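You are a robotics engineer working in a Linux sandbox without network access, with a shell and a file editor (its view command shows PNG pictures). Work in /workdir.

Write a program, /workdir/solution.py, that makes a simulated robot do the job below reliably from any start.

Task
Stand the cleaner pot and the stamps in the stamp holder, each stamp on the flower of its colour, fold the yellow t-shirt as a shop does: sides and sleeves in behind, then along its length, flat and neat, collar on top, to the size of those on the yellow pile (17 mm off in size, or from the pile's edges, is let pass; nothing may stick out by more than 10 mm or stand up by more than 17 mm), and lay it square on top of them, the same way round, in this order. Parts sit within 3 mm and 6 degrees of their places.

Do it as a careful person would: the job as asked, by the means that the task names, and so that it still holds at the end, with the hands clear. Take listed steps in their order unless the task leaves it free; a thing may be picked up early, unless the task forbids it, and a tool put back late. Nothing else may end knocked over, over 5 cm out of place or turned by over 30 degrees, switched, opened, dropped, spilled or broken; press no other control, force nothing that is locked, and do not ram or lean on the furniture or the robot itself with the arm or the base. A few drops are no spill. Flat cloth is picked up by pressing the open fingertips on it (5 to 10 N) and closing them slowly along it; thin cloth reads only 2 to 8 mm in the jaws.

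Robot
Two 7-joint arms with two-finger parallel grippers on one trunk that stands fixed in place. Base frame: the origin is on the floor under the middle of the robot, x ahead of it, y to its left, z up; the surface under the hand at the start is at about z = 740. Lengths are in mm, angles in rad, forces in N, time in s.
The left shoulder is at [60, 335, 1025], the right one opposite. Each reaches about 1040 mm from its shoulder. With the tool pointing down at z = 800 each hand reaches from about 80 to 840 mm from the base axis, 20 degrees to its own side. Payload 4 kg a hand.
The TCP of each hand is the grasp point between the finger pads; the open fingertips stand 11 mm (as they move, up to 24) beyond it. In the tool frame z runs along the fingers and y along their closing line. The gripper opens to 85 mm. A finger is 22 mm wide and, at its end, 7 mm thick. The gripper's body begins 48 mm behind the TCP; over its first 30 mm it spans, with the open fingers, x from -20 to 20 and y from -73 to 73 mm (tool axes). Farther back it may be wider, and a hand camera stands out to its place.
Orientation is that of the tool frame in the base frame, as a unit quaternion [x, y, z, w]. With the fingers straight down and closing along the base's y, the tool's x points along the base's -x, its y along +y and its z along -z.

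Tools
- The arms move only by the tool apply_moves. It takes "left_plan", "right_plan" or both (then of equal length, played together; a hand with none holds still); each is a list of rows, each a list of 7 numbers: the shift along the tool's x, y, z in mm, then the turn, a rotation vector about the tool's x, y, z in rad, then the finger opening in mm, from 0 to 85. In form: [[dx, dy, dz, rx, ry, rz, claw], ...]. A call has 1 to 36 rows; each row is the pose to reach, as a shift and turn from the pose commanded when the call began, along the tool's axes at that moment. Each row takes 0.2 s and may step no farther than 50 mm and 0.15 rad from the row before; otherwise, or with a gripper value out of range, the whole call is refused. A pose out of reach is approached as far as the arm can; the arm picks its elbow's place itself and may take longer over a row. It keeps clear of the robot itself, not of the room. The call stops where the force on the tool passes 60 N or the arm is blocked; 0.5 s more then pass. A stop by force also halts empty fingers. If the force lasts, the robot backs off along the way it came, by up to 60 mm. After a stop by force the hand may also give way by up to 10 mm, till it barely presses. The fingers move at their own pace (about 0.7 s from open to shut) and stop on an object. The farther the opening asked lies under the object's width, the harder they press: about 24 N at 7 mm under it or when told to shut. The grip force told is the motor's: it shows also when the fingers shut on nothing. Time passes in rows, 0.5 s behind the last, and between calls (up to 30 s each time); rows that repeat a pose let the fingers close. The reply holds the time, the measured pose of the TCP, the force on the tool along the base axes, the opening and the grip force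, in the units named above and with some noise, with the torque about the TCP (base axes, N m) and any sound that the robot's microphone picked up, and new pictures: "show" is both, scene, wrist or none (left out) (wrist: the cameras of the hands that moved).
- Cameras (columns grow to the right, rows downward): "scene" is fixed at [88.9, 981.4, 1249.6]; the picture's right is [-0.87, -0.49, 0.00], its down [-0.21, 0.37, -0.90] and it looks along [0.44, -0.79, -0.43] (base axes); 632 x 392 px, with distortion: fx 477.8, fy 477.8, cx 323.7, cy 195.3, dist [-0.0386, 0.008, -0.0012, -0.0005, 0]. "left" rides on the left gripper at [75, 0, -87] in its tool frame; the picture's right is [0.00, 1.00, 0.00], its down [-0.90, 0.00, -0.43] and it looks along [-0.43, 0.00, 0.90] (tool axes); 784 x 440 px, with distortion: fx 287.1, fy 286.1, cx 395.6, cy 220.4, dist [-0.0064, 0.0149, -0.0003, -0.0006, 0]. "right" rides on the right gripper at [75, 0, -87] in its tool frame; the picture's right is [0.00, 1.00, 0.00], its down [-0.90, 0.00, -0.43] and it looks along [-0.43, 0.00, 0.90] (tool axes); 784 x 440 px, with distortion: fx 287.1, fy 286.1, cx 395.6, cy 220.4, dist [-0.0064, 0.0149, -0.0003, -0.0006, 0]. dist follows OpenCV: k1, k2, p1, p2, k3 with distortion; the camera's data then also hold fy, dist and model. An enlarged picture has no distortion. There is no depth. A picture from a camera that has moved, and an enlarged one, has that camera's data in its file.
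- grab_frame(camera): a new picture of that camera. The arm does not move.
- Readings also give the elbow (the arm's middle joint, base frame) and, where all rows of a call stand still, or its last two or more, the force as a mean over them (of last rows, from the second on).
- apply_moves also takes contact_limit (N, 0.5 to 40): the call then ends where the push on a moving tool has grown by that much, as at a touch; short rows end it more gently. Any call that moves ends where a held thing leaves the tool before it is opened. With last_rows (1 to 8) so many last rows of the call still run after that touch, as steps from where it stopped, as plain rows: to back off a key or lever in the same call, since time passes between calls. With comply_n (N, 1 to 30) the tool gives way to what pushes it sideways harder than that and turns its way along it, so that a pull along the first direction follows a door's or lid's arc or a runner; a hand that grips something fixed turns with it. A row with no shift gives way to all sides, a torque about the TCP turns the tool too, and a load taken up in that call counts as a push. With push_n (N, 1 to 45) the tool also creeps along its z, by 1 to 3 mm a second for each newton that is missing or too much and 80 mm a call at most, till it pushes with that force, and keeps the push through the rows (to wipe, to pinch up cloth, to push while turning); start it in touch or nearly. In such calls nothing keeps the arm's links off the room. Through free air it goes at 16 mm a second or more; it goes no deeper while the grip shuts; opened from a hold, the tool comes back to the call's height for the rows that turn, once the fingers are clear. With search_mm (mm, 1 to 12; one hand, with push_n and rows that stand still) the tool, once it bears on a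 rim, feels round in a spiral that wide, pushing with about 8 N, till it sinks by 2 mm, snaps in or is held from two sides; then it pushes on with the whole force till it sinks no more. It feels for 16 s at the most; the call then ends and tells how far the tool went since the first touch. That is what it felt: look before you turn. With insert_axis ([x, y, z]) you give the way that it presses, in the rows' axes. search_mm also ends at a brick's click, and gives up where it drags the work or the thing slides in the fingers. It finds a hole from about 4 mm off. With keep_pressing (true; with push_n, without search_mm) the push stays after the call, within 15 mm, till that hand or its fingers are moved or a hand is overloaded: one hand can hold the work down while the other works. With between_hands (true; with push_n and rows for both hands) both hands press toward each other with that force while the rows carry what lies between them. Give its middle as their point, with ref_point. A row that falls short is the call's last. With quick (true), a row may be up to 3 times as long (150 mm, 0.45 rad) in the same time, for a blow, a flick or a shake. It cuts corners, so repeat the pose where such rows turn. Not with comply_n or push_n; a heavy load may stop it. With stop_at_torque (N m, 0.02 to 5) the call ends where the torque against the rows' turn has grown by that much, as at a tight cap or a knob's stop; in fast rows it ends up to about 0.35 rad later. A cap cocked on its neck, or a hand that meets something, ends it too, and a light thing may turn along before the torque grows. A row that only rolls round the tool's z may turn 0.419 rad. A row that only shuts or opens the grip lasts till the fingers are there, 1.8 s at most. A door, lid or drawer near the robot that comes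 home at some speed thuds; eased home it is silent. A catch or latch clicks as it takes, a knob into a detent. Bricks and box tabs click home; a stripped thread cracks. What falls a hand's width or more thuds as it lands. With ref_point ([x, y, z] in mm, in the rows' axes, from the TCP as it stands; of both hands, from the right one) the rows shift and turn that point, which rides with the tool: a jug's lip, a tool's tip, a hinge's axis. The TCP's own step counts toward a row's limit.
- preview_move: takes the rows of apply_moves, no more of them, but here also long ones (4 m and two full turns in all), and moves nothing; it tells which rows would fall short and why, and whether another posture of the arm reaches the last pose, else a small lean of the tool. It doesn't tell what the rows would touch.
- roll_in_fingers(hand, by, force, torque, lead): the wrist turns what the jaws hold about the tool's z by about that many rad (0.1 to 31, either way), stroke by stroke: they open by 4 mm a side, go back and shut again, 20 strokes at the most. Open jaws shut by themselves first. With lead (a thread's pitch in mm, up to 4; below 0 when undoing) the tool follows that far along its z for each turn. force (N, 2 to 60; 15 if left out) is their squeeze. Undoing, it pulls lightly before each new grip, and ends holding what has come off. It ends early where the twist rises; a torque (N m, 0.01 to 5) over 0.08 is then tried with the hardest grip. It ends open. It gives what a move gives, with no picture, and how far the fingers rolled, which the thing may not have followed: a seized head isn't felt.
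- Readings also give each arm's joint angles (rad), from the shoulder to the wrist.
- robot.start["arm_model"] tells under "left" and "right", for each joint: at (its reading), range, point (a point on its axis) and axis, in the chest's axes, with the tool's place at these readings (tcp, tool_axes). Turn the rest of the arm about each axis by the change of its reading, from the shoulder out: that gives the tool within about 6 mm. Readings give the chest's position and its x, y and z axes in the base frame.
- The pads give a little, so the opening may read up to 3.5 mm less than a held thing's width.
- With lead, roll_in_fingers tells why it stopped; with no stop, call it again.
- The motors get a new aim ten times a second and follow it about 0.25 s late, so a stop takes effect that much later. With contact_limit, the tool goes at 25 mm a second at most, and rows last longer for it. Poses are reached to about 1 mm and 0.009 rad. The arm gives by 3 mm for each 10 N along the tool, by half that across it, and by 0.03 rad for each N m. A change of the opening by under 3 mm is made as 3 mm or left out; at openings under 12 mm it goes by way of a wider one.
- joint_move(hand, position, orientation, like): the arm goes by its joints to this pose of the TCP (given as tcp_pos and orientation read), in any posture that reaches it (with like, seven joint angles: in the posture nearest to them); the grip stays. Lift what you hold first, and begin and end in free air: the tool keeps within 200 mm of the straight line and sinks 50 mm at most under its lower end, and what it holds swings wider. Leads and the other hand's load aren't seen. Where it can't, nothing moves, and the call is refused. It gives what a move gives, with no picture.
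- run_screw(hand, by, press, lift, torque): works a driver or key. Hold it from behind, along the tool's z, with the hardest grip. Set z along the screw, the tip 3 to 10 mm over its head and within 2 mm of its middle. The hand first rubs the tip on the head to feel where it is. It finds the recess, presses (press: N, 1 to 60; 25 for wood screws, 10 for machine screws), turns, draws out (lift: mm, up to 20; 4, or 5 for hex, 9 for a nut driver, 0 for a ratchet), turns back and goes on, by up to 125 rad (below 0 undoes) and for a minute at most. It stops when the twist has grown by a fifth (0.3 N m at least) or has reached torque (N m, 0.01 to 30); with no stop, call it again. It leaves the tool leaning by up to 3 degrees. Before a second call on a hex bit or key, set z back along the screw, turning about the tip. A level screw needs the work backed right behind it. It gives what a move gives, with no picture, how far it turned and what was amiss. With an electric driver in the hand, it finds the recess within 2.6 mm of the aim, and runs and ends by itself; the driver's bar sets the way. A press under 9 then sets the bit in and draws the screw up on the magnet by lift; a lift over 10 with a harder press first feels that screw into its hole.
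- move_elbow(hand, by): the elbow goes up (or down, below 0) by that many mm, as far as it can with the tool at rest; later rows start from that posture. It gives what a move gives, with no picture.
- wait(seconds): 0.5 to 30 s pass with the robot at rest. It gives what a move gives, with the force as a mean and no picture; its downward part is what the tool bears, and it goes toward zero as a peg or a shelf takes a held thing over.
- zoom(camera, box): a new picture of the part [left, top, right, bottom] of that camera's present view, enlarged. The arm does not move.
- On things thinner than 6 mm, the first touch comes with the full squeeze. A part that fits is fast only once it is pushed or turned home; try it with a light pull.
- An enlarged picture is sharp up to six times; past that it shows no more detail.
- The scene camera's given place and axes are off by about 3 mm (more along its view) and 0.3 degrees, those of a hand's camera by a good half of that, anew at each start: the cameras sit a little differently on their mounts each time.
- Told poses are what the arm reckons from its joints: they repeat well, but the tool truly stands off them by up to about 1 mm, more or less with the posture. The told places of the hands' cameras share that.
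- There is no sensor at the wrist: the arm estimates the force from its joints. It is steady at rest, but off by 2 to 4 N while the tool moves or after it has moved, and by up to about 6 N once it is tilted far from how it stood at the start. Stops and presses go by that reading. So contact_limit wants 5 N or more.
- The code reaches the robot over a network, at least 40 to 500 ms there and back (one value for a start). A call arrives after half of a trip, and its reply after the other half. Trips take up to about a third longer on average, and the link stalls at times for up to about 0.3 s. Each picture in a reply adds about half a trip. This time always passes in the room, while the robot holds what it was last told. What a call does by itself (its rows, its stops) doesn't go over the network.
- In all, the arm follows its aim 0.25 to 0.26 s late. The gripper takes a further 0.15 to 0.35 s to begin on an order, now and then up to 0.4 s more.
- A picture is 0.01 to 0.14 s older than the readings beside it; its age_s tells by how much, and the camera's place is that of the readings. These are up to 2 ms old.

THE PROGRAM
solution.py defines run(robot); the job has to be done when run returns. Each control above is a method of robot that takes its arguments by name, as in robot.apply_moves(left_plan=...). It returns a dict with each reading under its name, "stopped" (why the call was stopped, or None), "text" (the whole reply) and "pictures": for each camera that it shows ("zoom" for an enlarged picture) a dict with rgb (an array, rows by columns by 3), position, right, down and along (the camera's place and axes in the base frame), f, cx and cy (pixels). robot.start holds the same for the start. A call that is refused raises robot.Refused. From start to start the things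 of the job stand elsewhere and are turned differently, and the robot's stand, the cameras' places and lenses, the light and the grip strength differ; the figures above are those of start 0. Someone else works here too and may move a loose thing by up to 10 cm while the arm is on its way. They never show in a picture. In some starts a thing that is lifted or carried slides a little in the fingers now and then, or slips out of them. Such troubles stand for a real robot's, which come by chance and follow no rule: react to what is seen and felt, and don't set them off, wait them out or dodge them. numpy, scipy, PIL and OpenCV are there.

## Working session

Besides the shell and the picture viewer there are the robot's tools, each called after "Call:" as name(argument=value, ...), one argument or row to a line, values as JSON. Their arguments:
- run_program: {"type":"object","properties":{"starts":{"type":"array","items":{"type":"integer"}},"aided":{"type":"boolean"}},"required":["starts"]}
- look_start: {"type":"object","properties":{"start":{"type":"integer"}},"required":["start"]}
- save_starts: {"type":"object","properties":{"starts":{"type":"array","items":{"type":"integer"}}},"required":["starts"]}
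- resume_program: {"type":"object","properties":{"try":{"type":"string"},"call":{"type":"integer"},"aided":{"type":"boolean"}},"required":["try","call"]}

Start 0 reads:
time: 0.0
left_tcp_pos: [481.1, 551.5, 1017.4]
left_orientation: [0.0, 1.0, 0.0, 0.0]
left_ft_force: [0.0, 0.0, 0.0]
left_wrist_torque: [0.0, 0.0, 0.0]
left_width: 85.1
left_finger_force: 0.1
left_joint angles: [-0.056, 0.468, 0.682, 1.431, -0.297, 1.346, -2.391]
left_elbow: [253.1, 347.1, 1399.0]
right_tcp_pos: [376.4, 7.4, 1001.3]
right_orientation: [0.0, 1.0, -0.001, 0.0]
right_ft_force: [0.0, 0.0, 0.0]
right_wrist_torque: [0.0, 0.0, 0.0]
right_width: 85.1
right_finger_force: 0.0
right_joint angles: [0.805, 0.403, -0.016, 1.494, 0.009, 1.244, 2.32]
right_elbow: [178.0, -214.9, 1412.1]
chest position: [0.1, 0.1, 1024.9]
chest axes: [[1.0, 0.0, 0.0], [0.0, 1.0, 0.0], [0.0, 0.0, 1.0]]
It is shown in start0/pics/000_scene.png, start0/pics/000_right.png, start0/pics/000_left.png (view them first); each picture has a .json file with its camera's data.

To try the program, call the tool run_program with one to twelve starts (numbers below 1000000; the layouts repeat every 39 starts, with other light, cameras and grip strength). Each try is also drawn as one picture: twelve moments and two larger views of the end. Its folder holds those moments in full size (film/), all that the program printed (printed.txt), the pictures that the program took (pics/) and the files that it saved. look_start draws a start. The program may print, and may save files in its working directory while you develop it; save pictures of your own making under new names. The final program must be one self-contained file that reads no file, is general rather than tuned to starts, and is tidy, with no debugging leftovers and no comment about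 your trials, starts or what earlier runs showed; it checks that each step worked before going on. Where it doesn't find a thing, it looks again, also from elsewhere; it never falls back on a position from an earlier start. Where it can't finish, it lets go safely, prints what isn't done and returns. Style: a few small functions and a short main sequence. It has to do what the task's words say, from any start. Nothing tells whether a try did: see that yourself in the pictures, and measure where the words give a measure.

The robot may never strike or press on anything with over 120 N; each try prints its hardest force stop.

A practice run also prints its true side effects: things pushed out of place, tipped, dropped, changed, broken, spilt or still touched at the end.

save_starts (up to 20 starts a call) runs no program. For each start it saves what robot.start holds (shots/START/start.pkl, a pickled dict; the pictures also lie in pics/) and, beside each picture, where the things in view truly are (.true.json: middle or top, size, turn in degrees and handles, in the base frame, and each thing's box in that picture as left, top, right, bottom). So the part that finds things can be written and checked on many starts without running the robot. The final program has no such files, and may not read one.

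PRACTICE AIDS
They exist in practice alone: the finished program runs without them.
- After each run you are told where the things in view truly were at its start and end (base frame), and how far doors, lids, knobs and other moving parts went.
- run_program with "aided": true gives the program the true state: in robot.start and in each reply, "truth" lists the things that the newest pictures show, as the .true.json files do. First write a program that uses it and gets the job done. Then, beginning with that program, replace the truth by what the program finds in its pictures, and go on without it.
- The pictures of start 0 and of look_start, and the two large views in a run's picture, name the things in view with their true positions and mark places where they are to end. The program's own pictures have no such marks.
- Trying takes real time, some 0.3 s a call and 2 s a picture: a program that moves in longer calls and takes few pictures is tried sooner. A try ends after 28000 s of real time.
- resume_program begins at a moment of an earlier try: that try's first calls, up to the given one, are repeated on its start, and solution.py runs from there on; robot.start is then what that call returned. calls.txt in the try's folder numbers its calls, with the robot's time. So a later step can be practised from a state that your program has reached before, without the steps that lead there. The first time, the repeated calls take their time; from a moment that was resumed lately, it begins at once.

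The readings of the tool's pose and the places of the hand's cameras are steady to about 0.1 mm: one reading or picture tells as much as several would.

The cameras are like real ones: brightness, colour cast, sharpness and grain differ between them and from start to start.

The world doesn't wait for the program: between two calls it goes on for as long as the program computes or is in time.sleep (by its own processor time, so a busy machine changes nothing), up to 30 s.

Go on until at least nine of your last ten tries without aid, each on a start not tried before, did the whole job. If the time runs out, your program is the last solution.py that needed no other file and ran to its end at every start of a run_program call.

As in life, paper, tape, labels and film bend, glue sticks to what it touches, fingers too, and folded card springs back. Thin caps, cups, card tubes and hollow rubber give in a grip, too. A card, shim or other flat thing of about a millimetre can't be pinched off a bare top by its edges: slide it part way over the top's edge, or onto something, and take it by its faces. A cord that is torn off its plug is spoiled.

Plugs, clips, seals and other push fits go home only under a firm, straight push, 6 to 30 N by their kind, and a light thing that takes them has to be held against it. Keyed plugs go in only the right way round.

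```bash
cd /workdir; ls -laR . | head -60; cat start0/pics/*.json; nproc; free -g; python3 -V; pip list 2>/dev/null
```

```text
.:
total 16
drwxr-xr-x  4 agent agent 4096 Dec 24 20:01 .
drwxr-xr-x 22 root  root  4096 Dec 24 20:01 ..
drwxr-xr-x  2 agent agent 4096 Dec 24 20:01 pics
drwxr-xr-x  3 agent agent 4096 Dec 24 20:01 start0

./pics:
total 8
drwxr-xr-x 2 agent agent 4096 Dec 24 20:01 .
drwxr-xr-x 4 agent agent 4096 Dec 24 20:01 ..

./start0:
total 12
drwxr-xr-x 3 agent agent 4096 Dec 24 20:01 .
drwxr-xr-x 4 agent agent 4096 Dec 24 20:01 ..
drwxr-xr-x 2 agent agent 4096 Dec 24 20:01 pics

./start0/pics:
total 1220
drwxr-xr-x 2 agent agent   4096 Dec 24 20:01 .
drwxr-xr-x 3 agent agent   4096 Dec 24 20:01 ..
-rw-r--r-- 1 agent agent    271 Jan  1  1970 000_left.json
-rw-r--r-- 1 agent agent 469874 Jan  1  1970 000_left.png
-rw-r--r-- 1 agent agent    272 Jan  1  1970 000_right.json
-rw-r--r-- 1 agent agent 429599 Jan  1  1970 000_right.png
-rw-r--r-- 1 agent agent    275 Jan  1  1970 000_scene.json
-rw-r--r-- 1 agent agent 326997 Jan  1  1970 000_scene.png
{"position": [406.3, 551.8, 1104.5], "right": [0.001, 1.0, -0.0], "down": [0.9028, -0.0009, 0.4301], "along": [0.4301, -0.0004, -0.9028], "f": 287.1, "cx": 395.6, "cy": 220.4, "fy": 286.1, "dist": [-0.0064, 0.0149, -0.0003, -0.0006, 0], "model": "radial", "age_s": 0.033}{"position": [300.7, 7.7, 1088.6], "right": [0.002, 1.0, -0.0018], "down": [0.9027, -0.0011, 0.4302], "along": [0.4302, -0.0025, -0.9027], "f": 287.1, "cx": 395.6, "cy": 220.4, "fy": 286.1, "dist": [-0.0064, 0.0149, -0.0003, -0.0006, 0], "model": "radial", "age_s": 0.025}{"position": [88.9, 981.4, 1249.6], "right": [-0.8711, -0.4911, 0.0], "down": [-0.2111, 0.3745, -0.9029], "along": [0.4434, -0.7865, -0.4299], "f": 477.8, "cx": 323.7, "cy": 195.3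, "fy": 477.8, "dist": [-0.0386, 0.008, -0.0012, -0.0005, 0], "model": "radial", "age_s": 0.037}2
               total        used        free      shared  buff/cache   available
Mem:               3           0           3           0           0           3
Swap:              0           0           0
Python 3.13.15
```

View /workdir/start0/pics/000_scene.png

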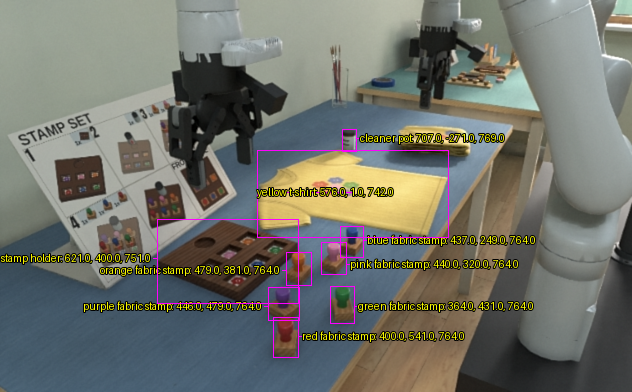

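View /workdir/start0/pics/000_right.png

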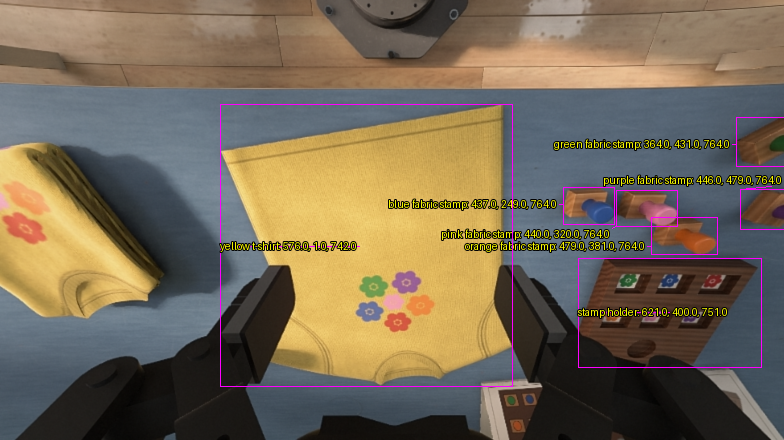

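View /workdir/start0/pics/000_left.png

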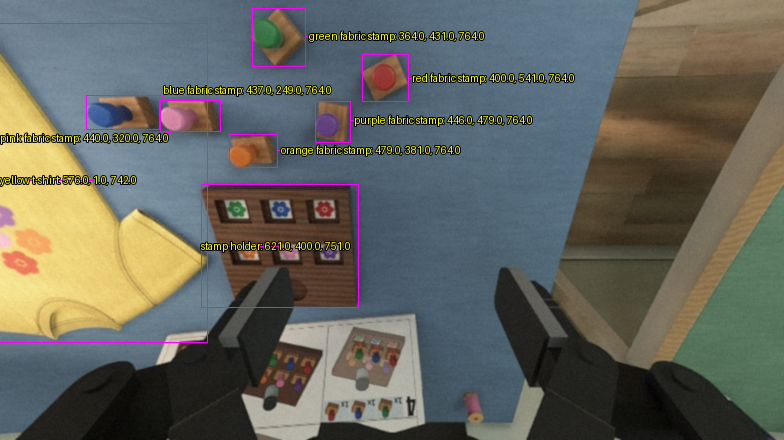

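Call:
save_starts(
  starts=[0,1,2,3,4,5,6,7,8,9,10,11,12,13,14,15,16,17,18,19],
)

```text
shots/0: start.pkl, pics/000_scene.true.json, pics/000_right.true.json, pics/000_left.true.json
shots/1: start.pkl, pics/000_scene.true.json, pics/000_right.true.json, pics/000_left.true.json
shots/2: start.pkl, pics/000_scene.true.json, pics/000_right.true.json, pics/000_left.true.json
shots/3: start.pkl, pics/000_scene.true.json, pics/000_right.true.json, pics/000_left.true.json
shots/4: start.pkl, pics/000_scene.true.json, pics/000_right.true.json, pics/000_left.true.json
shots/5: start.pkl, pics/000_scene.true.json, pics/000_right.true.json, pics/000_left.true.json
shots/6: start.pkl, pics/000_scene.true.json, pics/000_right.true.json, pics/000_left.true.json
shots/7: start.pkl, pics/000_scene.true.json, pics/000_right.true.json, pics/000_left.true.json
shots/8: start.pkl, pics/000_scene.true.json, pics/000_right.true.json, pics/000_left.true.json
shots/9: start.pkl, pics/000_scene.true.json, pics/000_right.true.json, pics/000_left.true.json
shots/10: start.pkl, pics/000_scene.true.json, pics/000_right.true.json, pics/000_left.true.json
shots/11: start.pkl, pics/000_scene.true.json, pics/000_right.true.json, pics/000_left.true.json
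shots/12: start.pkl, pics/000_scene.true.json, pics/000_right.true.json, pics/000_left.true.json
shots/13: start.pkl, pics/000_scene.true.json, pics/000_right.true.json, pics/000_left.true.json
shots/14: start.pkl, pics/000_scene.true.json, pics/000_right.true.json, pics/000_left.true.json
shots/15: start.pkl, pics/000_scene.true.json, pics/000_right.true.json, pics/000_left.true.json
shots/16: start.pkl, pics/000_scene.true.json, pics/000_right.true.json, pics/000_left.true.json
shots/17: start.pkl, pics/000_scene.true.json, pics/000_right.true.json, pics/000_left.true.json
shots/18: start.pkl, pics/000_scene.true.json, pics/000_right.true.json, pics/000_left.true.json
shots/19: start.pkl, pics/000_scene.true.json, pics/000_right.true.json, pics/000_left.true.json
```

Call:
look_start(
  start=1,
)

```text
time: 0.0
left_tcp_pos: [506.7, 485.7, 1001.6]
left_orientation: [0.001, 1.0, 0.001, 0.001]
left_ft_force: [0.0, 0.0, 0.0]
left_wrist_torque: [0.0, 0.0, 0.0]
left_width: 85.1
left_finger_force: 0.2
left_joint angles: [0.208, 0.515, 0.874, 1.484, -0.4, 1.326, -2.442]
left_elbow: [269.0, 293.9, 1388.0]
right_tcp_pos: [375.0, 30.5, 1049.0]
right_orientation: [0.0, 1.0, 0.0, 0.001]
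right_ft_force: [0.0, 0.0, 0.0]
right_wrist_torque: [0.0, 0.0, 0.0]
right_width: 85.1
right_finger_force: 0.1
right_joint angles: [0.866, 0.412, 0.024, 1.325, -0.009, 1.403, 2.3]
right_elbow: [173.2, -205.1, 1409.8]
chest position: [-0.1, -0.2, 1024.7]
chest axes: [[1.0, -0.0002, 0.0], [0.0002, 1.0, 0.0], [0.0, 0.0, 1.0]]
pictures: runs/002_start1/pics/000_scene.png, runs/002_start1/pics/000_right.png, runs/002_start1/pics/000_left.png
```

Call:
save_starts(
  starts=[20,21,22,23,24,25,26,27,28,29,30,31,32,33,34,35,36,37,38],
)

```text
shots/20: start.pkl, pics/000_scene.true.json, pics/000_right.true.json, pics/000_left.true.json
shots/21: start.pkl, pics/000_scene.true.json, pics/000_right.true.json, pics/000_left.true.json
shots/22: start.pkl, pics/000_scene.true.json, pics/000_right.true.json, pics/000_left.true.json
shots/23: start.pkl, pics/000_scene.true.json, pics/000_right.true.json, pics/000_left.true.json
shots/24: start.pkl, pics/000_scene.true.json, pics/000_right.true.json, pics/000_left.true.json
shots/25: start.pkl, pics/000_scene.true.json, pics/000_right.true.json, pics/000_left.true.json
shots/26: start.pkl, pics/000_scene.true.json, pics/000_right.true.json, pics/000_left.true.json
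shots/27: start.pkl, pics/000_scene.true.json, pics/000_right.true.json, pics/000_left.true.json
shots/28: start.pkl, pics/000_scene.true.json, pics/000_right.true.json, pics/000_left.true.json
shots/29: start.pkl, pics/000_scene.true.json, pics/000_right.true.json, pics/000_left.true.json
shots/30: start.pkl, pics/000_scene.true.json, pics/000_right.true.json, pics/000_left.true.json
shots/31: start.pkl, pics/000_scene.true.json, pics/000_right.true.json, pics/000_left.true.json
shots/32: start.pkl, pics/000_scene.true.json, pics/000_right.true.json, pics/000_left.true.json
shots/33: start.pkl, pics/000_scene.true.json, pics/000_right.true.json, pics/000_left.true.json
shots/34: start.pkl, pics/000_scene.true.json, pics/000_right.true.json, pics/000_left.true.json
shots/35: start.pkl, pics/000_scene.true.json, pics/000_right.true.json, pics/000_left.true.json
shots/36: start.pkl, pics/000_scene.true.json, pics/000_right.true.json, pics/000_left.true.json
shots/37: start.pkl, pics/000_scene.true.json, pics/000_right.true.json, pics/000_left.true.json
shots/38: start.pkl, pics/000_scene.true.json, pics/000_right.true.json, pics/000_left.true.json
```

```bash
cd /workdir; ls shots/0 shots/0/pics; cat shots/0/pics/*.true.json; python3 -c "
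import pickle
d=pickle.load(open('shots/0/start.pkl','rb'))
for k,v in d.items():
    if k=='pictures':
        for c,p in v.items(): print(c,{a:(b.shape if a=='rgb' else b) for a,b in p.items()})
    else: print(k,':',v)
"; python3 -c "import cv2,scipy,numpy;print(cv2.__version__,scipy.__version__,numpy.__version__)"
```

```text
shots/0:
pics
start.pkl

shots/0/pics:
000_left.json
000_left.png
000_left.true.json
000_right.json
000_right.png
000_right.true.json
000_scene.json
000_scene.png
000_scene.true.json
{"time_s": 0.0, "things": [{"name": "red fabric stamp", "centre": [400.0, 541.0, 764.0], "size": [40.0, 32.0, 48.0], "yaw": -64.0, "tilt": 0, "foot_top_z": [740.0, 788.0], "box": [362, 54, 408, 101]}, {"name": "blue fabric stamp", "centre": [437.0, 249.0, 764.0], "size": [40.0, 32.0, 48.0], "yaw": -86.0, "tilt": 0, "foot_top_z": [740.0, 788.0], "box": [86, 95, 159, 129]}, {"name": "green fabric stamp", "centre": [364.0, 431.0, 764.0], "size": [40.0, 32.0, 48.0], "yaw": -52.0, "tilt": 0, "foot_top_z": [740.0, 788.0], "box": [252, 8, 305, 66]}, {"name": "purple fabric stamp", "centre": [446.0, 479.0, 764.0], "size": [40.0, 32.0, 48.0], "yaw": -11.0, "tilt": 0, "foot_top_z": [740.0, 788.0], "box": [315, 101, 350, 142]}, {"name": "pink fabric stamp", "centre": [440.0, 320.0, 764.0], "size": [40.0, 32.0, 48.0], "yaw": -90.0, "tilt": 0, "foot_top_z": [740.0, 788.0], "box": [160, 100, 220, 131]}, {"name": "orange fabric stamp", "centre": [479.0, 381.0, 764.0], "size": [40.0, 32.0, 48.0], "yaw": -86.0, "tilt": 0, "foot_top_z": [740.0, 788.0], "box": [229, 134, 277, 167]}, {"name": "cleaner pot", "centre": [707.0, -271.0, 769.0], "size": [41.0, 41.0, 58.0], "yaw": 169.0, "tilt": 0, "foot_top_z": [740.0, 798.0]}, {"name": "yellow t-shirt", "centre": [576.0, 1.0, 742.0], "corners":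 [[729.0, -230.0, 743.0], [650.0, 268.0, 743.0], [321.0, 129.0, 742.0], [373.0, -200.0, 742.0]], "top_z": 748.0, "own_corners": [[321.0, 129.0, 742.0], [373.0, -200.0, 742.0], [729.0, -230.0, 743.0], [650.0, 268.0, 743.0]], "lies_open": 1.0, "neck": [776.0, 33.0, 742.0], "box": [-23, 23, 207, 342]}, {"name": "stamp holder", "centre": [621.0, 400.0, 751.0], "size": [184.0, 190.0, 22.0], "yaw": -90.0, "tilt": 0, "foot_top_z": [740.0, 762.0], "box": [201, 184, 358, 307]}]}{"time_s": 0.0, "things": [{"name": "red fabric stamp", "centre": [400.0, 541.0, 764.0], "size": [40.0, 32.0, 48.0], "yaw": -64.0, "tilt": 0, "foot_top_z": [740.0, 788.0]}, {"name": "blue fabric stamp", "centre": [437.0, 249.0, 764.0], "size": [40.0, 32.0, 48.0], "yaw": -86.0, "tilt": 0, "foot_top_z": [740.0, 788.0], "box": [563, 187, 614, 224]}, {"name": "green fabric stamp", "centre": [364.0, 431.0, 764.0], "size": [40.0, 32.0, 48.0], "yaw": -52.0, "tilt": 0, "foot_top_z": [740.0, 788.0], "box": [736, 117, 805, 166]}, {"name": "purple fabric stamp", "centre": [446.0, 479.0, 764.0], "size": [40.0, 32.0, 48.0], "yaw": -11.0, "tilt": 0, "foot_top_z": [740.0, 788.0], "box": [740, 189, 803, 229]}, {"name": "pink fabric stamp", "centre": [440.0, 320.0, 764.0], "size": [40.0, 32.0, 48.0], "yaw": -90.0, "tilt": 0, "foot_top_z": [740.0, 788.0], "box": [616, 190, 677, 226]}, {"name": "orange fabric stamp", "centre": [479.0, 381.0, 764.0], "size": [40.0, 32.0, 48.0], "yaw": -86.0, "tilt": 0, "foot_top_z": [740.0, 788.0], "box": [651, 217, 717, 254]}, {"name": "cleaner pot", "centre": [707.0, -271.0, 769.0], "size": [41.0, 41.0, 58.0], "yaw": 169.0, "tilt": 0, "foot_top_z": [740.0, 798.0]}, {"name": "yellow t-shirt", "centre": [576.0, 1.0, 742.0], "corners": [[729.0, -230.0, 743.0], [650.0, 268.0, 743.0], [321.0, 129.0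, 742.0], [373.0, -200.0, 742.0]], "top_z": 748.0, "own_corners": [[321.0, 129.0, 742.0], [373.0, -200.0, 742.0], [729.0, -230.0, 743.0], [650.0, 268.0, 743.0]], "lies_open": 1.0, "neck": [776.0, 33.0, 742.0], "box": [220, 104, 512, 386]}, {"name": "stamp holder", "centre": [621.0, 400.0, 751.0], "size": [184.0, 190.0, 22.0], "yaw": -90.0, "tilt": 0, "foot_top_z": [740.0, 762.0], "box": [578, 258, 761, 367]}]}{"time_s": 0.0, "things": [{"name": "red fabric stamp", "centre": [400.0, 541.0, 764.0], "size": [40.0, 32.0, 48.0], "yaw": -64.0, "tilt": 0, "foot_top_z": [740.0, 788.0], "box": [273, 317, 298, 357]}, {"name": "blue fabric stamp", "centre": [437.0, 249.0, 764.0], "size": [40.0, 32.0, 48.0], "yaw": -86.0, "tilt": 0, "foot_top_z": [740.0, 788.0], "box": [340, 226, 363, 257]}, {"name": "green fabric stamp", "centre": [364.0, 431.0, 764.0], "size": [40.0, 32.0, 48.0], "yaw": -52.0, "tilt": 0, "foot_top_z": [740.0, 788.0], "box": [330, 286, 354, 323]}, {"name": "purple fabric stamp", "centre": [446.0, 479.0, 764.0], "size": [40.0, 32.0, 48.0], "yaw": -11.0, "tilt": 0, "foot_top_z": [740.0, 788.0], "box": [268, 287, 299, 320]}, {"name": "pink fabric stamp", "centre": [440.0, 320.0, 764.0], "size": [40.0, 32.0, 48.0], "yaw": -90.0, "tilt": 0, "foot_top_z": [740.0, 788.0], "box": [321, 242, 346, 274]}, {"name": "orange fabric stamp", "centre": [479.0, 381.0, 764.0], "size": [40.0, 32.0, 48.0], "yaw": -86.0, "tilt": 0, "foot_top_z": [740.0, 788.0], "box": [286, 252, 311, 285]}, {"name": "cleaner pot", "centre": [707.0, -271.0, 769.0], "size": [41.0, 41.0, 58.0], "yaw": 169.0, "tilt": 0, "foot_top_z": [740.0, 798.0], "box": [342, 129, 356, 151]}, {"name": "yellow t-shirt", "centre": [576.0, 1.0, 742.0], "corners": [[729.0, -230.0, 743.0], [650.0, 268.0, 743.0], [321.0, 129.0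, 742.0], [373.0, -200.0, 742.0]], "top_z": 748.0, "own_corners": [[321.0, 129.0, 742.0], [373.0, -200.0, 742.0], [729.0, -230.0, 743.0], [650.0, 268.0, 743.0]], "lies_open": 1.0, "neck": [776.0, 33.0, 742.0], "box": [257, 150, 448, 237]}, {"name": "stamp holder", "centre": [621.0, 400.0, 751.0], "size": [184.0, 190.0, 22.0], "yaw": -90.0, "tilt": 0, "foot_top_z": [740.0, 762.0], "box": [157, 219, 298, 303]}]}stopped : None
text : time: 0.0
left_tcp_pos: [481.1, 551.5, 1017.4]
left_orientation: [0.0, 1.0, 0.0, 0.0]
left_ft_force: [0.0, 0.0, 0.0]
left_wrist_torque: [0.0, 0.0, 0.0]
left_width: 85.1
left_finger_force: 0.1
left_joint angles: [-0.056, 0.468, 0.682, 1.431, -0.297, 1.346, -2.391]
left_elbow: [253.1, 347.1, 1399.0]
right_tcp_pos: [376.4, 7.4, 1001.3]
right_orientation: [0.0, 1.0, -0.001, 0.0]
right_ft_force: [0.0, 0.0, 0.0]
right_wrist_torque: [0.0, 0.0, 0.0]
right_width: 85.1
right_finger_force: 0.0
right_joint angles: [0.805, 0.403, -0.016, 1.494, 0.009, 1.244, 2.32]
right_elbow: [178.0, -214.9, 1412.1]
chest position: [0.1, 0.1, 1024.9]
chest axes: [[1.0, 0.0, 0.0], [0.0, 1.0, 0.0], [0.0, 0.0, 1.0]]
time : 0.0
left_tcp_pos : [481.1, 551.5, 1017.4]
left_orientation : [0.0, 1.0, 0.0, 0.0]
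left_ft_force : [0.0, 0.0, 0.0]
left_wrist_torque : [0.0, 0.0, 0.0]
left_width : 85.1
left_finger_force : 0.1
left_joint angles : [-0.056, 0.468, 0.682, 1.431, -0.297, 1.346, -2.391]
left_elbow : [253.1, 347.1, 1399.0]
right_tcp_pos : [376.4, 7.4, 1001.3]
right_orientation : [0.0, 1.0, -0.001, 0.0]
right_ft_force : [0.0, 0.0, 0.0]
right_wrist_torque : [0.0, 0.0, 0.0]
right_width : 85.1
right_finger_force : 0.0
right_joint angles : [0.805, 0.403, -0.016, 1.494, 0.009, 1.244, 2.32]
right_elbow : [178.0, -214.9, 1412.1]
chest position : [0.1, 0.1, 1024.9]
chest axes : [[1.0, 0.0, 0.0], [0.0, 1.0, 0.0], [0.0, 0.0, 1.0]]
scene {'position': array([  88.9,  981.4, 1249.6]), 'right': array([-0.8711, -0.4911,  0.    ]), 'down': array([-0.2111,  0.3745, -0.9029]), 'along': array([ 0.4434, -0.7865, -0.4299]), 'f': 477.8, 'cx': 323.7, 'cy': 195.3, 'fy': 477.8, 'dist': array([-0.0386,  0.008 , -0.0012, -0.0005,  0.    ]), 'model': 'radial', 'age_s': 0.037, 'rgb': (392, 632, 3)}
right {'position': array([ 300.7,    7.7, 1088.6]), 'right': array([ 0.002 ,  1.    , -0.0018]), 'down': array([ 0.9027, -0.0011,  0.4302]), 'along': array([ 0.4302, -0.0025, -0.9027]), 'f': 287.1, 'cx': 395.6, 'cy': 220.4, 'fy': 286.1, 'dist': array([-0.0064,  0.0149, -0.0003, -0.0006,  0.    ]), 'model': 'radial', 'age_s': 0.025, 'rgb': (440, 784, 3)}
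left {'position': array([ 406.3,  551.8, 1104.5]), 'right': array([ 0.001,  1.   , -0.   ]), 'down': array([ 9.028e-01, -9.000e-04,  4.301e-01]), 'along': array([ 4.301e-01, -4.000e-04, -9.028e-01]), 'f': 287.1, 'cx': 395.6, 'cy': 220.4, 'fy': 286.1, 'dist': array([-0.0064,  0.0149, -0.0003, -0.0006,  0.    ]), 'model': 'radial', 'age_s': 0.033, 'rgb': (440, 784, 3)}
arm_model : {'left': {'at': [-0.05515, 0.4681, 0.68207, 1.43134, -0.29618, 1.34582, -2.3918], 'range': [[-3.05433, 3.05433], [-2.19911, 2.19911], [-3.05433, 3.05433], [0.03491, 2.53073], [-3.05433, 3.05433], [-2.04204, 2.04204], [-3.05433, 3.05433]], 'point': [[60.0, 330.0, -128.4], [59.7, 335.4, 0.0], [154.1, 347.0, 187.8], [252.7, 347.5, 373.7], [405.2, 481.2, 325.5], [480.9, 551.5, 301.9], [481.1, 551.4, 134.4]], 'axis': [[0.0, 0.0, -1.0], [-0.0551, 0.9985, 0.0], [0.4504, 0.0249, 0.8925], [-0.6045, 0.7441, 0.2844], [0.7132, 0.6646, -0.2228], [-0.6818, 0.7316, -0.0002], [0.0003, 0.0, -1.0]], 'slides': [False, False, False, False, False, False, False], 'tcp': [481.1, 551.4, -7.6], 'tool_axes': [[-1.0, -0.0004, -0.0003], [-0.0004, 1.0, 0.0], [0.0003, 0.0, -1.0]]}, 'right': {'at': [0.80477, 0.40335, -0.01536, 1.49453, 0.00785, 1.24459, 2.31937], 'range': [[-3.05433, 3.05433], [-2.19911, 2.19911], [-3.05433, 3.05433], [0.03491, 2.53073], [-3.05433, 3.05433], [-2.04204, 2.04204], [-3.05433, 3.05433]], 'point': [[60.0, -330.0, -128.4], [63.9, -333.7, 0.0], [125.7, -278.6, 193.5], [178.3, -214.8, 387.0], [308.2, -66.0, 320.1], [376.4, 7.5, 286.1], [376.4, 7.4, 118.6]], 'axis': [[0.0, 0.0, 1.0], [-0.7206, 0.6933, 0.0], [-0.2721, -0.2829, -0.9198], [-0.7304, 0.683, 0.006], [-0.6454, -0.693, 0.3213], [-0.7321, 0.6812, -0.0014], [-0.0005, 0.0016, 1.0]], 'slides': [False, False, False, False, False, False, False], 'tcp':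 [376.4, 7.2, -23.4], 'tool_axes': [[-1.0, 0.0008, -0.0005], [0.0008, 1.0, -0.0016], [0.0005, -0.0016, -1.0]]}}
4.12.0 1.16.1 2.3.5
```

```bash
cd /workdir; mkdir -p dev viz; cat > dev/common.py <<'E'
import pickle, json, numpy as np, cv2
def load(s):
    d=pickle.load(open(f'/workdir/shots/{s}/start.pkl','rb'))
    T={}
    for c in ('scene','left','right'):
        for t in json.load(open(f'/workdir/shots/{s}/pics/000_{c}.true.json'))['things']:
            T[t['name']]=t
    return d,T
def save(name,rgb):
    cv2.imwrite('/workdir/viz/'+name,rgb[...,::-1])
E
cd dev; python3 -c "
from common import *
for s in range(39):
    d,T=load(s)
    print(s,'L',d['left_tcp_pos'],'R',d['right_tcp_pos'],'cam',d['pictures']['scene']['position'], d['chest position'])
    for k,t in T.items():
        if 'corners' in t: print('    ',k,t['centre'],t['own_corners'],t.get('neck'),t['top_z'])
        else: print('    ',k,t['centre'],t['size'],t['yaw'])
" > ../viz/truth.txt; head -130 ../viz/truth.txt
python3 -c "
from common import *
for k in range(4):
    ims=[load(s)[0]['pictures']['scene']['rgb'] for s in range(k*9,k*9+9)]
    save(f'scenes{k}.png',np.vstack([np.hstack(ims[i*3:i*3+3]) for i in range(3)]))
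"
```

```text
0 L [481.1, 551.5, 1017.4] R [376.4, 7.4, 1001.3] cam [  88.9  981.4 1249.6] [0.1, 0.1, 1024.9]
     red fabric stamp [400.0, 541.0, 764.0] [40.0, 32.0, 48.0] -64.0
     blue fabric stamp [437.0, 249.0, 764.0] [40.0, 32.0, 48.0] -86.0
     green fabric stamp [364.0, 431.0, 764.0] [40.0, 32.0, 48.0] -52.0
     purple fabric stamp [446.0, 479.0, 764.0] [40.0, 32.0, 48.0] -11.0
     pink fabric stamp [440.0, 320.0, 764.0] [40.0, 32.0, 48.0] -90.0
     orange fabric stamp [479.0, 381.0, 764.0] [40.0, 32.0, 48.0] -86.0
     cleaner pot [707.0, -271.0, 769.0] [41.0, 41.0, 58.0] 169.0
     yellow t-shirt [576.0, 1.0, 742.0] [[321.0, 129.0, 742.0], [373.0, -200.0, 742.0], [729.0, -230.0, 743.0], [650.0, 268.0, 743.0]] [776.0, 33.0, 742.0] 748.0
     stamp holder [621.0, 400.0, 751.0] [184.0, 190.0, 22.0] -90.0
1 L [506.7, 485.7, 1001.6] R [375.0, 30.5, 1049.0] cam [ -58.6 1378.4 1294.9] [-0.1, -0.2, 1024.7]
     red fabric stamp [552.0, 621.0, 764.0] [40.0, 32.0, 48.0] -97.0
     blue fabric stamp [535.0, 309.0, 764.0] [40.0, 32.0, 48.0] -13.0
     green fabric stamp [416.0, 479.0, 764.0] [40.0, 32.0, 48.0] 108.0
     purple fabric stamp [510.0, 553.0, 764.0] [40.0, 32.0, 48.0] 53.0
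     pink fabric stamp [425.0, 325.0, 764.0] [40.0, 32.0, 48.0] -80.0
     orange fabric stamp [439.0, 386.0, 764.0] [40.0, 32.0, 48.0] -85.0
     cleaner pot [807.0, -294.0, 769.0] [41.0, 41.0, 58.0] 95.0
     yellow t-shirt [626.0, 51.0, 742.0] [[371.0, 179.0, 742.0], [423.0, -150.0, 742.0], [779.0, -181.0, 743.0], [700.0, 318.0, 743.0]] [826.0, 83.0, 742.0] 748.0
     stamp holder [671.0, 450.0, 751.0] [184.0, 190.0, 22.0] -90.0
2 L [515.1, 357.7, 1071.1] R [536.0, -89.0, 981.8] cam [ -84.3  856.9 1109.1] [-0.1, 0.0, 1024.7]
     red fabric stamp [398.0, 452.0, 764.0] [40.0, 32.0, 48.0] -70.0
     blue fabric stamp [368.0, 104.0, 764.0] [40.0, 32.0, 48.0] -48.0
     green fabric stamp [411.0, 216.0, 764.0] [40.0, 32.0, 48.0] -56.0
     purple fabric stamp [299.0, 316.0, 764.0] [40.0, 32.0, 48.0] -177.0
     pink fabric stamp [299.0, 139.0, 764.0] [40.0, 32.0, 48.0] -81.0
     orange fabric stamp [419.0, 373.0, 764.0] [40.0, 32.0, 48.0] -49.0
     cleaner pot [698.0, -400.0, 769.0] [41.0, 41.0, 58.0] -105.0
     yellow t-shirt [526.0, -99.0, 742.0] [[271.0, 29.0, 742.0], [323.0, -300.0, 742.0], [679.0, -330.0, 743.0], [600.0, 168.0, 743.0]] [726.0, -67.0, 742.0] 748.0
     stamp holder [571.0, 300.0, 751.0] [184.0, 190.0, 22.0] -90.0
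     leaflet [790.0, 310.0, 873.0] [420.0, 193.0, 265.0] -92.0
3 L [509.9, 365.0, 1026.0] R [447.4, -103.7, 1066.5] cam [  13.4  917.8 1123.9] [0.1, 0.0, 1024.8]
     red fabric stamp [386.0, 388.0, 764.0] [40.0, 32.0, 48.0] -47.0
     blue fabric stamp [375.0, 150.0, 764.0] [40.0, 32.0, 48.0] -99.0
     green fabric stamp [383.0, 327.0, 764.0] [40.0, 32.0, 48.0] -172.0
     purple fabric stamp [469.0, 428.0, 764.0] [40.0, 32.0, 48.0] -92.0
     pink fabric stamp [495.0, 108.0, 764.0] [40.0, 32.0, 48.0] -91.0
     orange fabric stamp [398.0, 213.0, 764.0] [40.0, 32.0, 48.0] -67.0
     cleaner pot [784.0, -455.0, 769.0] [41.0, 41.0, 58.0] -42.0
     yellow t-shirt [576.0, -99.0, 742.0] [[321.0, 29.0, 742.0], [373.0, -300.0, 742.0], [729.0, -330.0, 743.0], [650.0, 168.0, 743.0]] [776.0, -67.0, 742.0] 748.0
     stamp holder [621.0, 300.0, 751.0] [184.0, 190.0, 22.0] -90.0
     leaflet [911.0, 314.0, 873.0] [420.0, 193.0, 265.0] -96.0
4 L [520.9, 348.8, 1018.6] R [533.0, -104.9, 1002.9] cam [-361.9 1069.3 1263.9] [0.0, -0.2, 1024.8]
     red fabric stamp [401.0, 403.0, 764.0] [40.0, 32.0, 48.0] -86.0
     blue fabric stamp [425.0, 159.0, 764.0] [40.0, 32.0, 48.0] -100.0
     green fabric stamp [417.0, 335.0, 764.0] [40.0, 32.0, 48.0] -52.0
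     purple fabric stamp [488.0, 391.0, 764.0] [40.0, 32.0, 48.0] -159.0
     pink fabric stamp [427.0, 251.0, 764.0] [40.0, 32.0, 48.0] 51.0
     orange fabric stamp [535.0, 279.0, 764.0] [40.0, 32.0, 48.0] -125.0
     cleaner pot [792.0, -491.0, 769.0] [41.0, 41.0, 58.0] -177.0
     yellow t-shirt [626.0, -99.0, 742.0] [[371.0, 29.0, 742.0], [423.0, -300.0, 742.0], [779.0, -331.0, 743.0], [700.0, 168.0, 743.0]] [826.0, -67.0, 742.0] 748.0
     stamp holder [671.0, 300.0, 751.0] [184.0, 190.0, 22.0] -90.0
     folded yellow t-shirt [574.0, -465.0, 750.0] [189.0, 229.0, 21.0] -93.0
     leaflet [906.0, 339.0, 873.0] [420.0, 193.0, 265.0] -91.0
5 L [427.3, 497.7, 1090.0] R [375.2, 25.6, 987.3] cam [ 146.4 1158.7 1172.7] [0.0, -0.1, 1024.6]
     red fabric stamp [333.0, 562.0, 764.0] [40.0, 32.0, 48.0] -87.0
     blue fabric stamp [400.0, 339.0, 764.0] [40.0, 32.0, 48.0] -100.0
     green fabric stamp [307.0, 460.0, 764.0] [40.0, 32.0, 48.0] -136.0
     purple fabric stamp [502.0, 587.0, 764.0] [40.0, 32.0, 48.0] -67.0
     pink fabric stamp [317.0, 256.0, 764.0] [40.0, 32.0, 48.0] -105.0
     orange fabric stamp [371.0, 403.0, 764.0] [40.0, 32.0, 48.0] -89.0
     cleaner pot [621.0, -222.0, 769.0] [41.0, 41.0, 58.0] -86.0
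     yellow t-shirt [526.0, 51.0, 742.0] [[271.0, 179.0, 742.0], [323.0, -150.0, 742.0], [679.0, -180.0, 743.0], [600.0, 318.0, 743.0]] [726.0, 83.0, 742.0] 748.0
     stamp holder [571.0, 450.0, 751.0] [184.0, 190.0, 22.0] -90.0
     folded yellow t-shirt [416.0, -285.0, 750.0] [189.0, 229.0, 21.0] -88.0
6 L [468.1, 276.3, 1023.5] R [449.4, -94.7, 1075.2] cam [ 147.8 -970.1 1232.9] [0.1, -0.1, 1024.7]
     red fabric stamp [352.0, 396.0, 764.0] [40.0, 32.0, 48.0] -97.0
     blue fabric stamp [451.0, 151.0, 764.0] [40.0, 32.0, 48.0] -98.0
     green fabric stamp [356.0, 333.0, 764.0] [40.0, 32.0, 48.0] -43.0
     purple fabric stamp [451.0, 404.0, 764.0] [40.0, 32.0, 48.0] -104.0
     pink fabric stamp [384.0, 230.0, 764.0] [40.0, 32.0, 48.0] -79.0
     orange fabric stamp [446.0, 334.0, 764.0] [40.0, 32.0, 48.0] -118.0
     cleaner pot [739.0, -493.0, 769.0] [41.0, 41.0, 58.0] -120.0
     yellow t-shirt [576.0, -99.0, 742.0] [[321.0, 29.0, 742.0], [373.0, -300.0, 742.0], [729.0, -330.0, 743.0], [650.0, 168.0, 743.0]] [776.0, -67.0, 742.0] 748.0
     stamp holder [621.0, 300.0, 751.0] [184.0, 190.0, 22.0] -90.0
7 L [476.9, 474.3, 995.3] R [375.1, 16.0, 1019.8] cam [  62.8 1029.  1315.8] [0.0, -0.1, 1024.7]
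     red fabric stamp [336.0, 517.0, 764.0] [40.0, 32.0, 48.0] -72.0
     blue fabric stamp [438.0, 221.0, 764.0] [40.0, 32.0, 48.0] -109.0
     green fabric stamp [393.0, 336.0, 764.0] [40.0, 32.0, 48.0] 149.0
     purple fabric stamp [343.0, 450.0, 764.0] [40.0, 32.0, 48.0] -69.0
     pink fabric stamp [311.0, 360.0, 764.0] [40.0, 32.0, 48.0] -115.0
     orange fabric stamp [436.0, 451.0, 764.0] [40.0, 32.0, 48.0] -160.0
     cleaner pot [744.0, -298.0, 769.0] [41.0, 41.0, 58.0] -146.0
     yellow t-shirt [526.0, 1.0, 742.0] [[271.0, 129.0, 742.0], [323.0, -200.0, 742.0], [679.0, -230.0, 743.0], [600.0, 268.0, 743.0]] [726.0, 33.0, 742.0] 748.0
     stamp holder [571.0, 400.0, 751.0] [184.0, 190.0, 22.0] -90.0
     leaflet [878.0, 448.0, 873.0] [420.0, 193.0, 265.0] -91.0
8 L [454.6, 395.5, 1028.9] R [376.6, 3.1, 1027.0] cam [ 100.  1116.3 1068.9] [-0.1, 0.0, 1024.8]
     red fabric stamp [444.0, 577.0, 764.0] [40.0, 32.0, 48.0] -95.0
     blue fabric stamp [391.0, 245.0, 764.0] [40.0, 32.0, 48.0] -133.0
     green fabric stamp [346.0, 413.0, 764.0] [40.0, 32.0, 48.0] -51.0
     purple fabric stamp [433.0, 495.0, 764.0] [40.0, 32.0, 48.0] -89.0
     pink fabric stamp [393.0, 314.0, 764.0] [40.0, 32.0, 48.0] -69.0
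     orange fabric stamp [326.0, 301.0, 764.0] [40.0, 32.0, 48.0] -8.0
     cleaner pot [791.0, -247.0, 769.0] [41.0, 41.0, 58.0] -76.0
     yellow t-shirt [526.0, 1.0, 742.0] [[271.0, 129.0, 742.0], [323.0, -200.0, 742.0], [679.0, -230.0, 743.0], [600.0, 268.0, 743.0]] [726.0, 33.0, 742.0] 748.0
     stamp holder [571.0, 400.0, 751.0] [184.0, 190.0, 22.0] -90.0
     folded yellow t-shirt [414.0, -321.0, 750.0] [189.0, 229.0, 21.0] -92.0
     leaflet [839.0, 390.0, 873.0] [420.0, 193.0, 265.0] -89.0
9 L [472.3, 435.7, 1017.0] R [375.5, -24.4, 1085.1] cam [   9.   897.7 1283.3] [0.2, -0.1, 1024.9]
     red fabric stamp [433.0, 594.0, 764.0] [40.0, 32.0, 48.0] -115.0
     blue fabric stamp [475.0, 264.0, 764.0] [40.0, 32.0, 48.0] -114.0
     green fabric stamp [403.0, 470.0, 764.0] [40.0, 32.0, 48.0] -24.0
     purple fabric stamp [491.0, 566.0, 764.0] [40.0, 32.0, 48.0] -96.0
     pink fabric stamp [384.0, 315.0, 764.0] [40.0, 32.0, 48.0] -96.0
     orange fabric stamp [414.0, 384.0, 764.0] [40.0, 32.0, 48.0] -4.0
     cleaner pot [656.0, -252.0, 769.0] [41.0, 41.0, 58.0] 79.0
     yellow t-shirt [569.0, 41.0, 742.0] [[314.0, 168.0, 742.0], [367.0, -160.0, 742.0], [723.0, -190.0, 743.0], [642.0, 308.0, 743.0]] [769.0, 73.0, 742.0] 748.0
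     stamp holder [621.0, 450.0, 751.0] [184.0, 190.0, 22.0] -90.0
     folded yellow t-shirt [454.0, -309.0, 750.0] [189.0, 229.0, 21.0] -92.0
     leaflet [879.0, 422.0, 873.0] [420.0, 193.0, 265.0] -80.0
10 L [482.9, 480.2, 1056.5] R [375.3, -29.3, 1044.0] cam [  70.1  890.9 1302. ] [-0.0, -0.0, 1024.6]
     red fabric stamp [376.0, 505.0, 764.0] [40.0, 32.0, 48.0] -51.0
     blue fabric stamp [411.0, 181.0, 764.0] [40.0, 32.0, 48.0] 60.0
     green fabric stamp [346.0, 387.0, 764.0] [40.0, 32.0, 48.0] -67.0
     purple fabric stamp [523.0, 484.0, 764.0] [40.0, 32.0, 48.0] -75.0
     pink fabric stamp [323.0, 141.0, 764.0] [40.0, 32.0, 48.0] -59.0
     orange fabric stamp [403.0, 274.0, 764.0] [40.0, 32.0, 48.0] -74.0
     cleaner pot [567.0, -309.0, 769.0] [41.0, 41.0, 58.0] 175.0
     yellow t-shirt [526.0, -49.0, 742.0] [[271.0, 79.0, 742.0], [323.0, -250.0, 742.0], [679.0, -280.0, 743.0], [600.0, 218.0, 743.0]] [726.0, -17.0, 742.0] 748.0
     stamp holder [571.0, 350.0, 751.0] [184.0, 190.0, 22.0] -90.0
11 L [541.3, 316.6, 987.6] R [447.0, -106.7, 1066.6] cam [  90.1  947.2 1189.8] [-0.1, -0.1, 1024.8]
     red fabric stamp [349.0, 375.0, 764.0] [40.0, 32.0, 48.0] -81.0
     blue fabric stamp [471.0, 157.0, 764.0] [40.0, 32.0, 48.0] -85.0
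     green fabric stamp [455.0, 217.0, 764.0] [40.0, 32.0, 48.0] -21.0
     purple fabric stamp [525.0, 432.0, 764.0] [40.0, 32.0, 48.0] -116.0
     pink fabric stamp [360.0, 231.0, 764.0] [40.0, 32.0, 48.0] -72.0
     orange fabric stamp [427.0, 297.0, 764.0] [40.0, 32.0, 48.0] -138.0
     cleaner pot [694.0, -467.0, 769.0] [41.0, 41.0, 58.0] 31.0
     yellow t-shirt [576.0, -99.0, 742.0] [[321.0, 29.0, 742.0], [373.0, -300.0, 742.0], [729.0, -330.0, 743.0], [650.0, 168.0, 743.0]] [776.0, -67.0, 742.0] 748.0
     stamp holder [621.0, 300.0, 751.0] [184.0, 190.0, 22.0] -90.0
```

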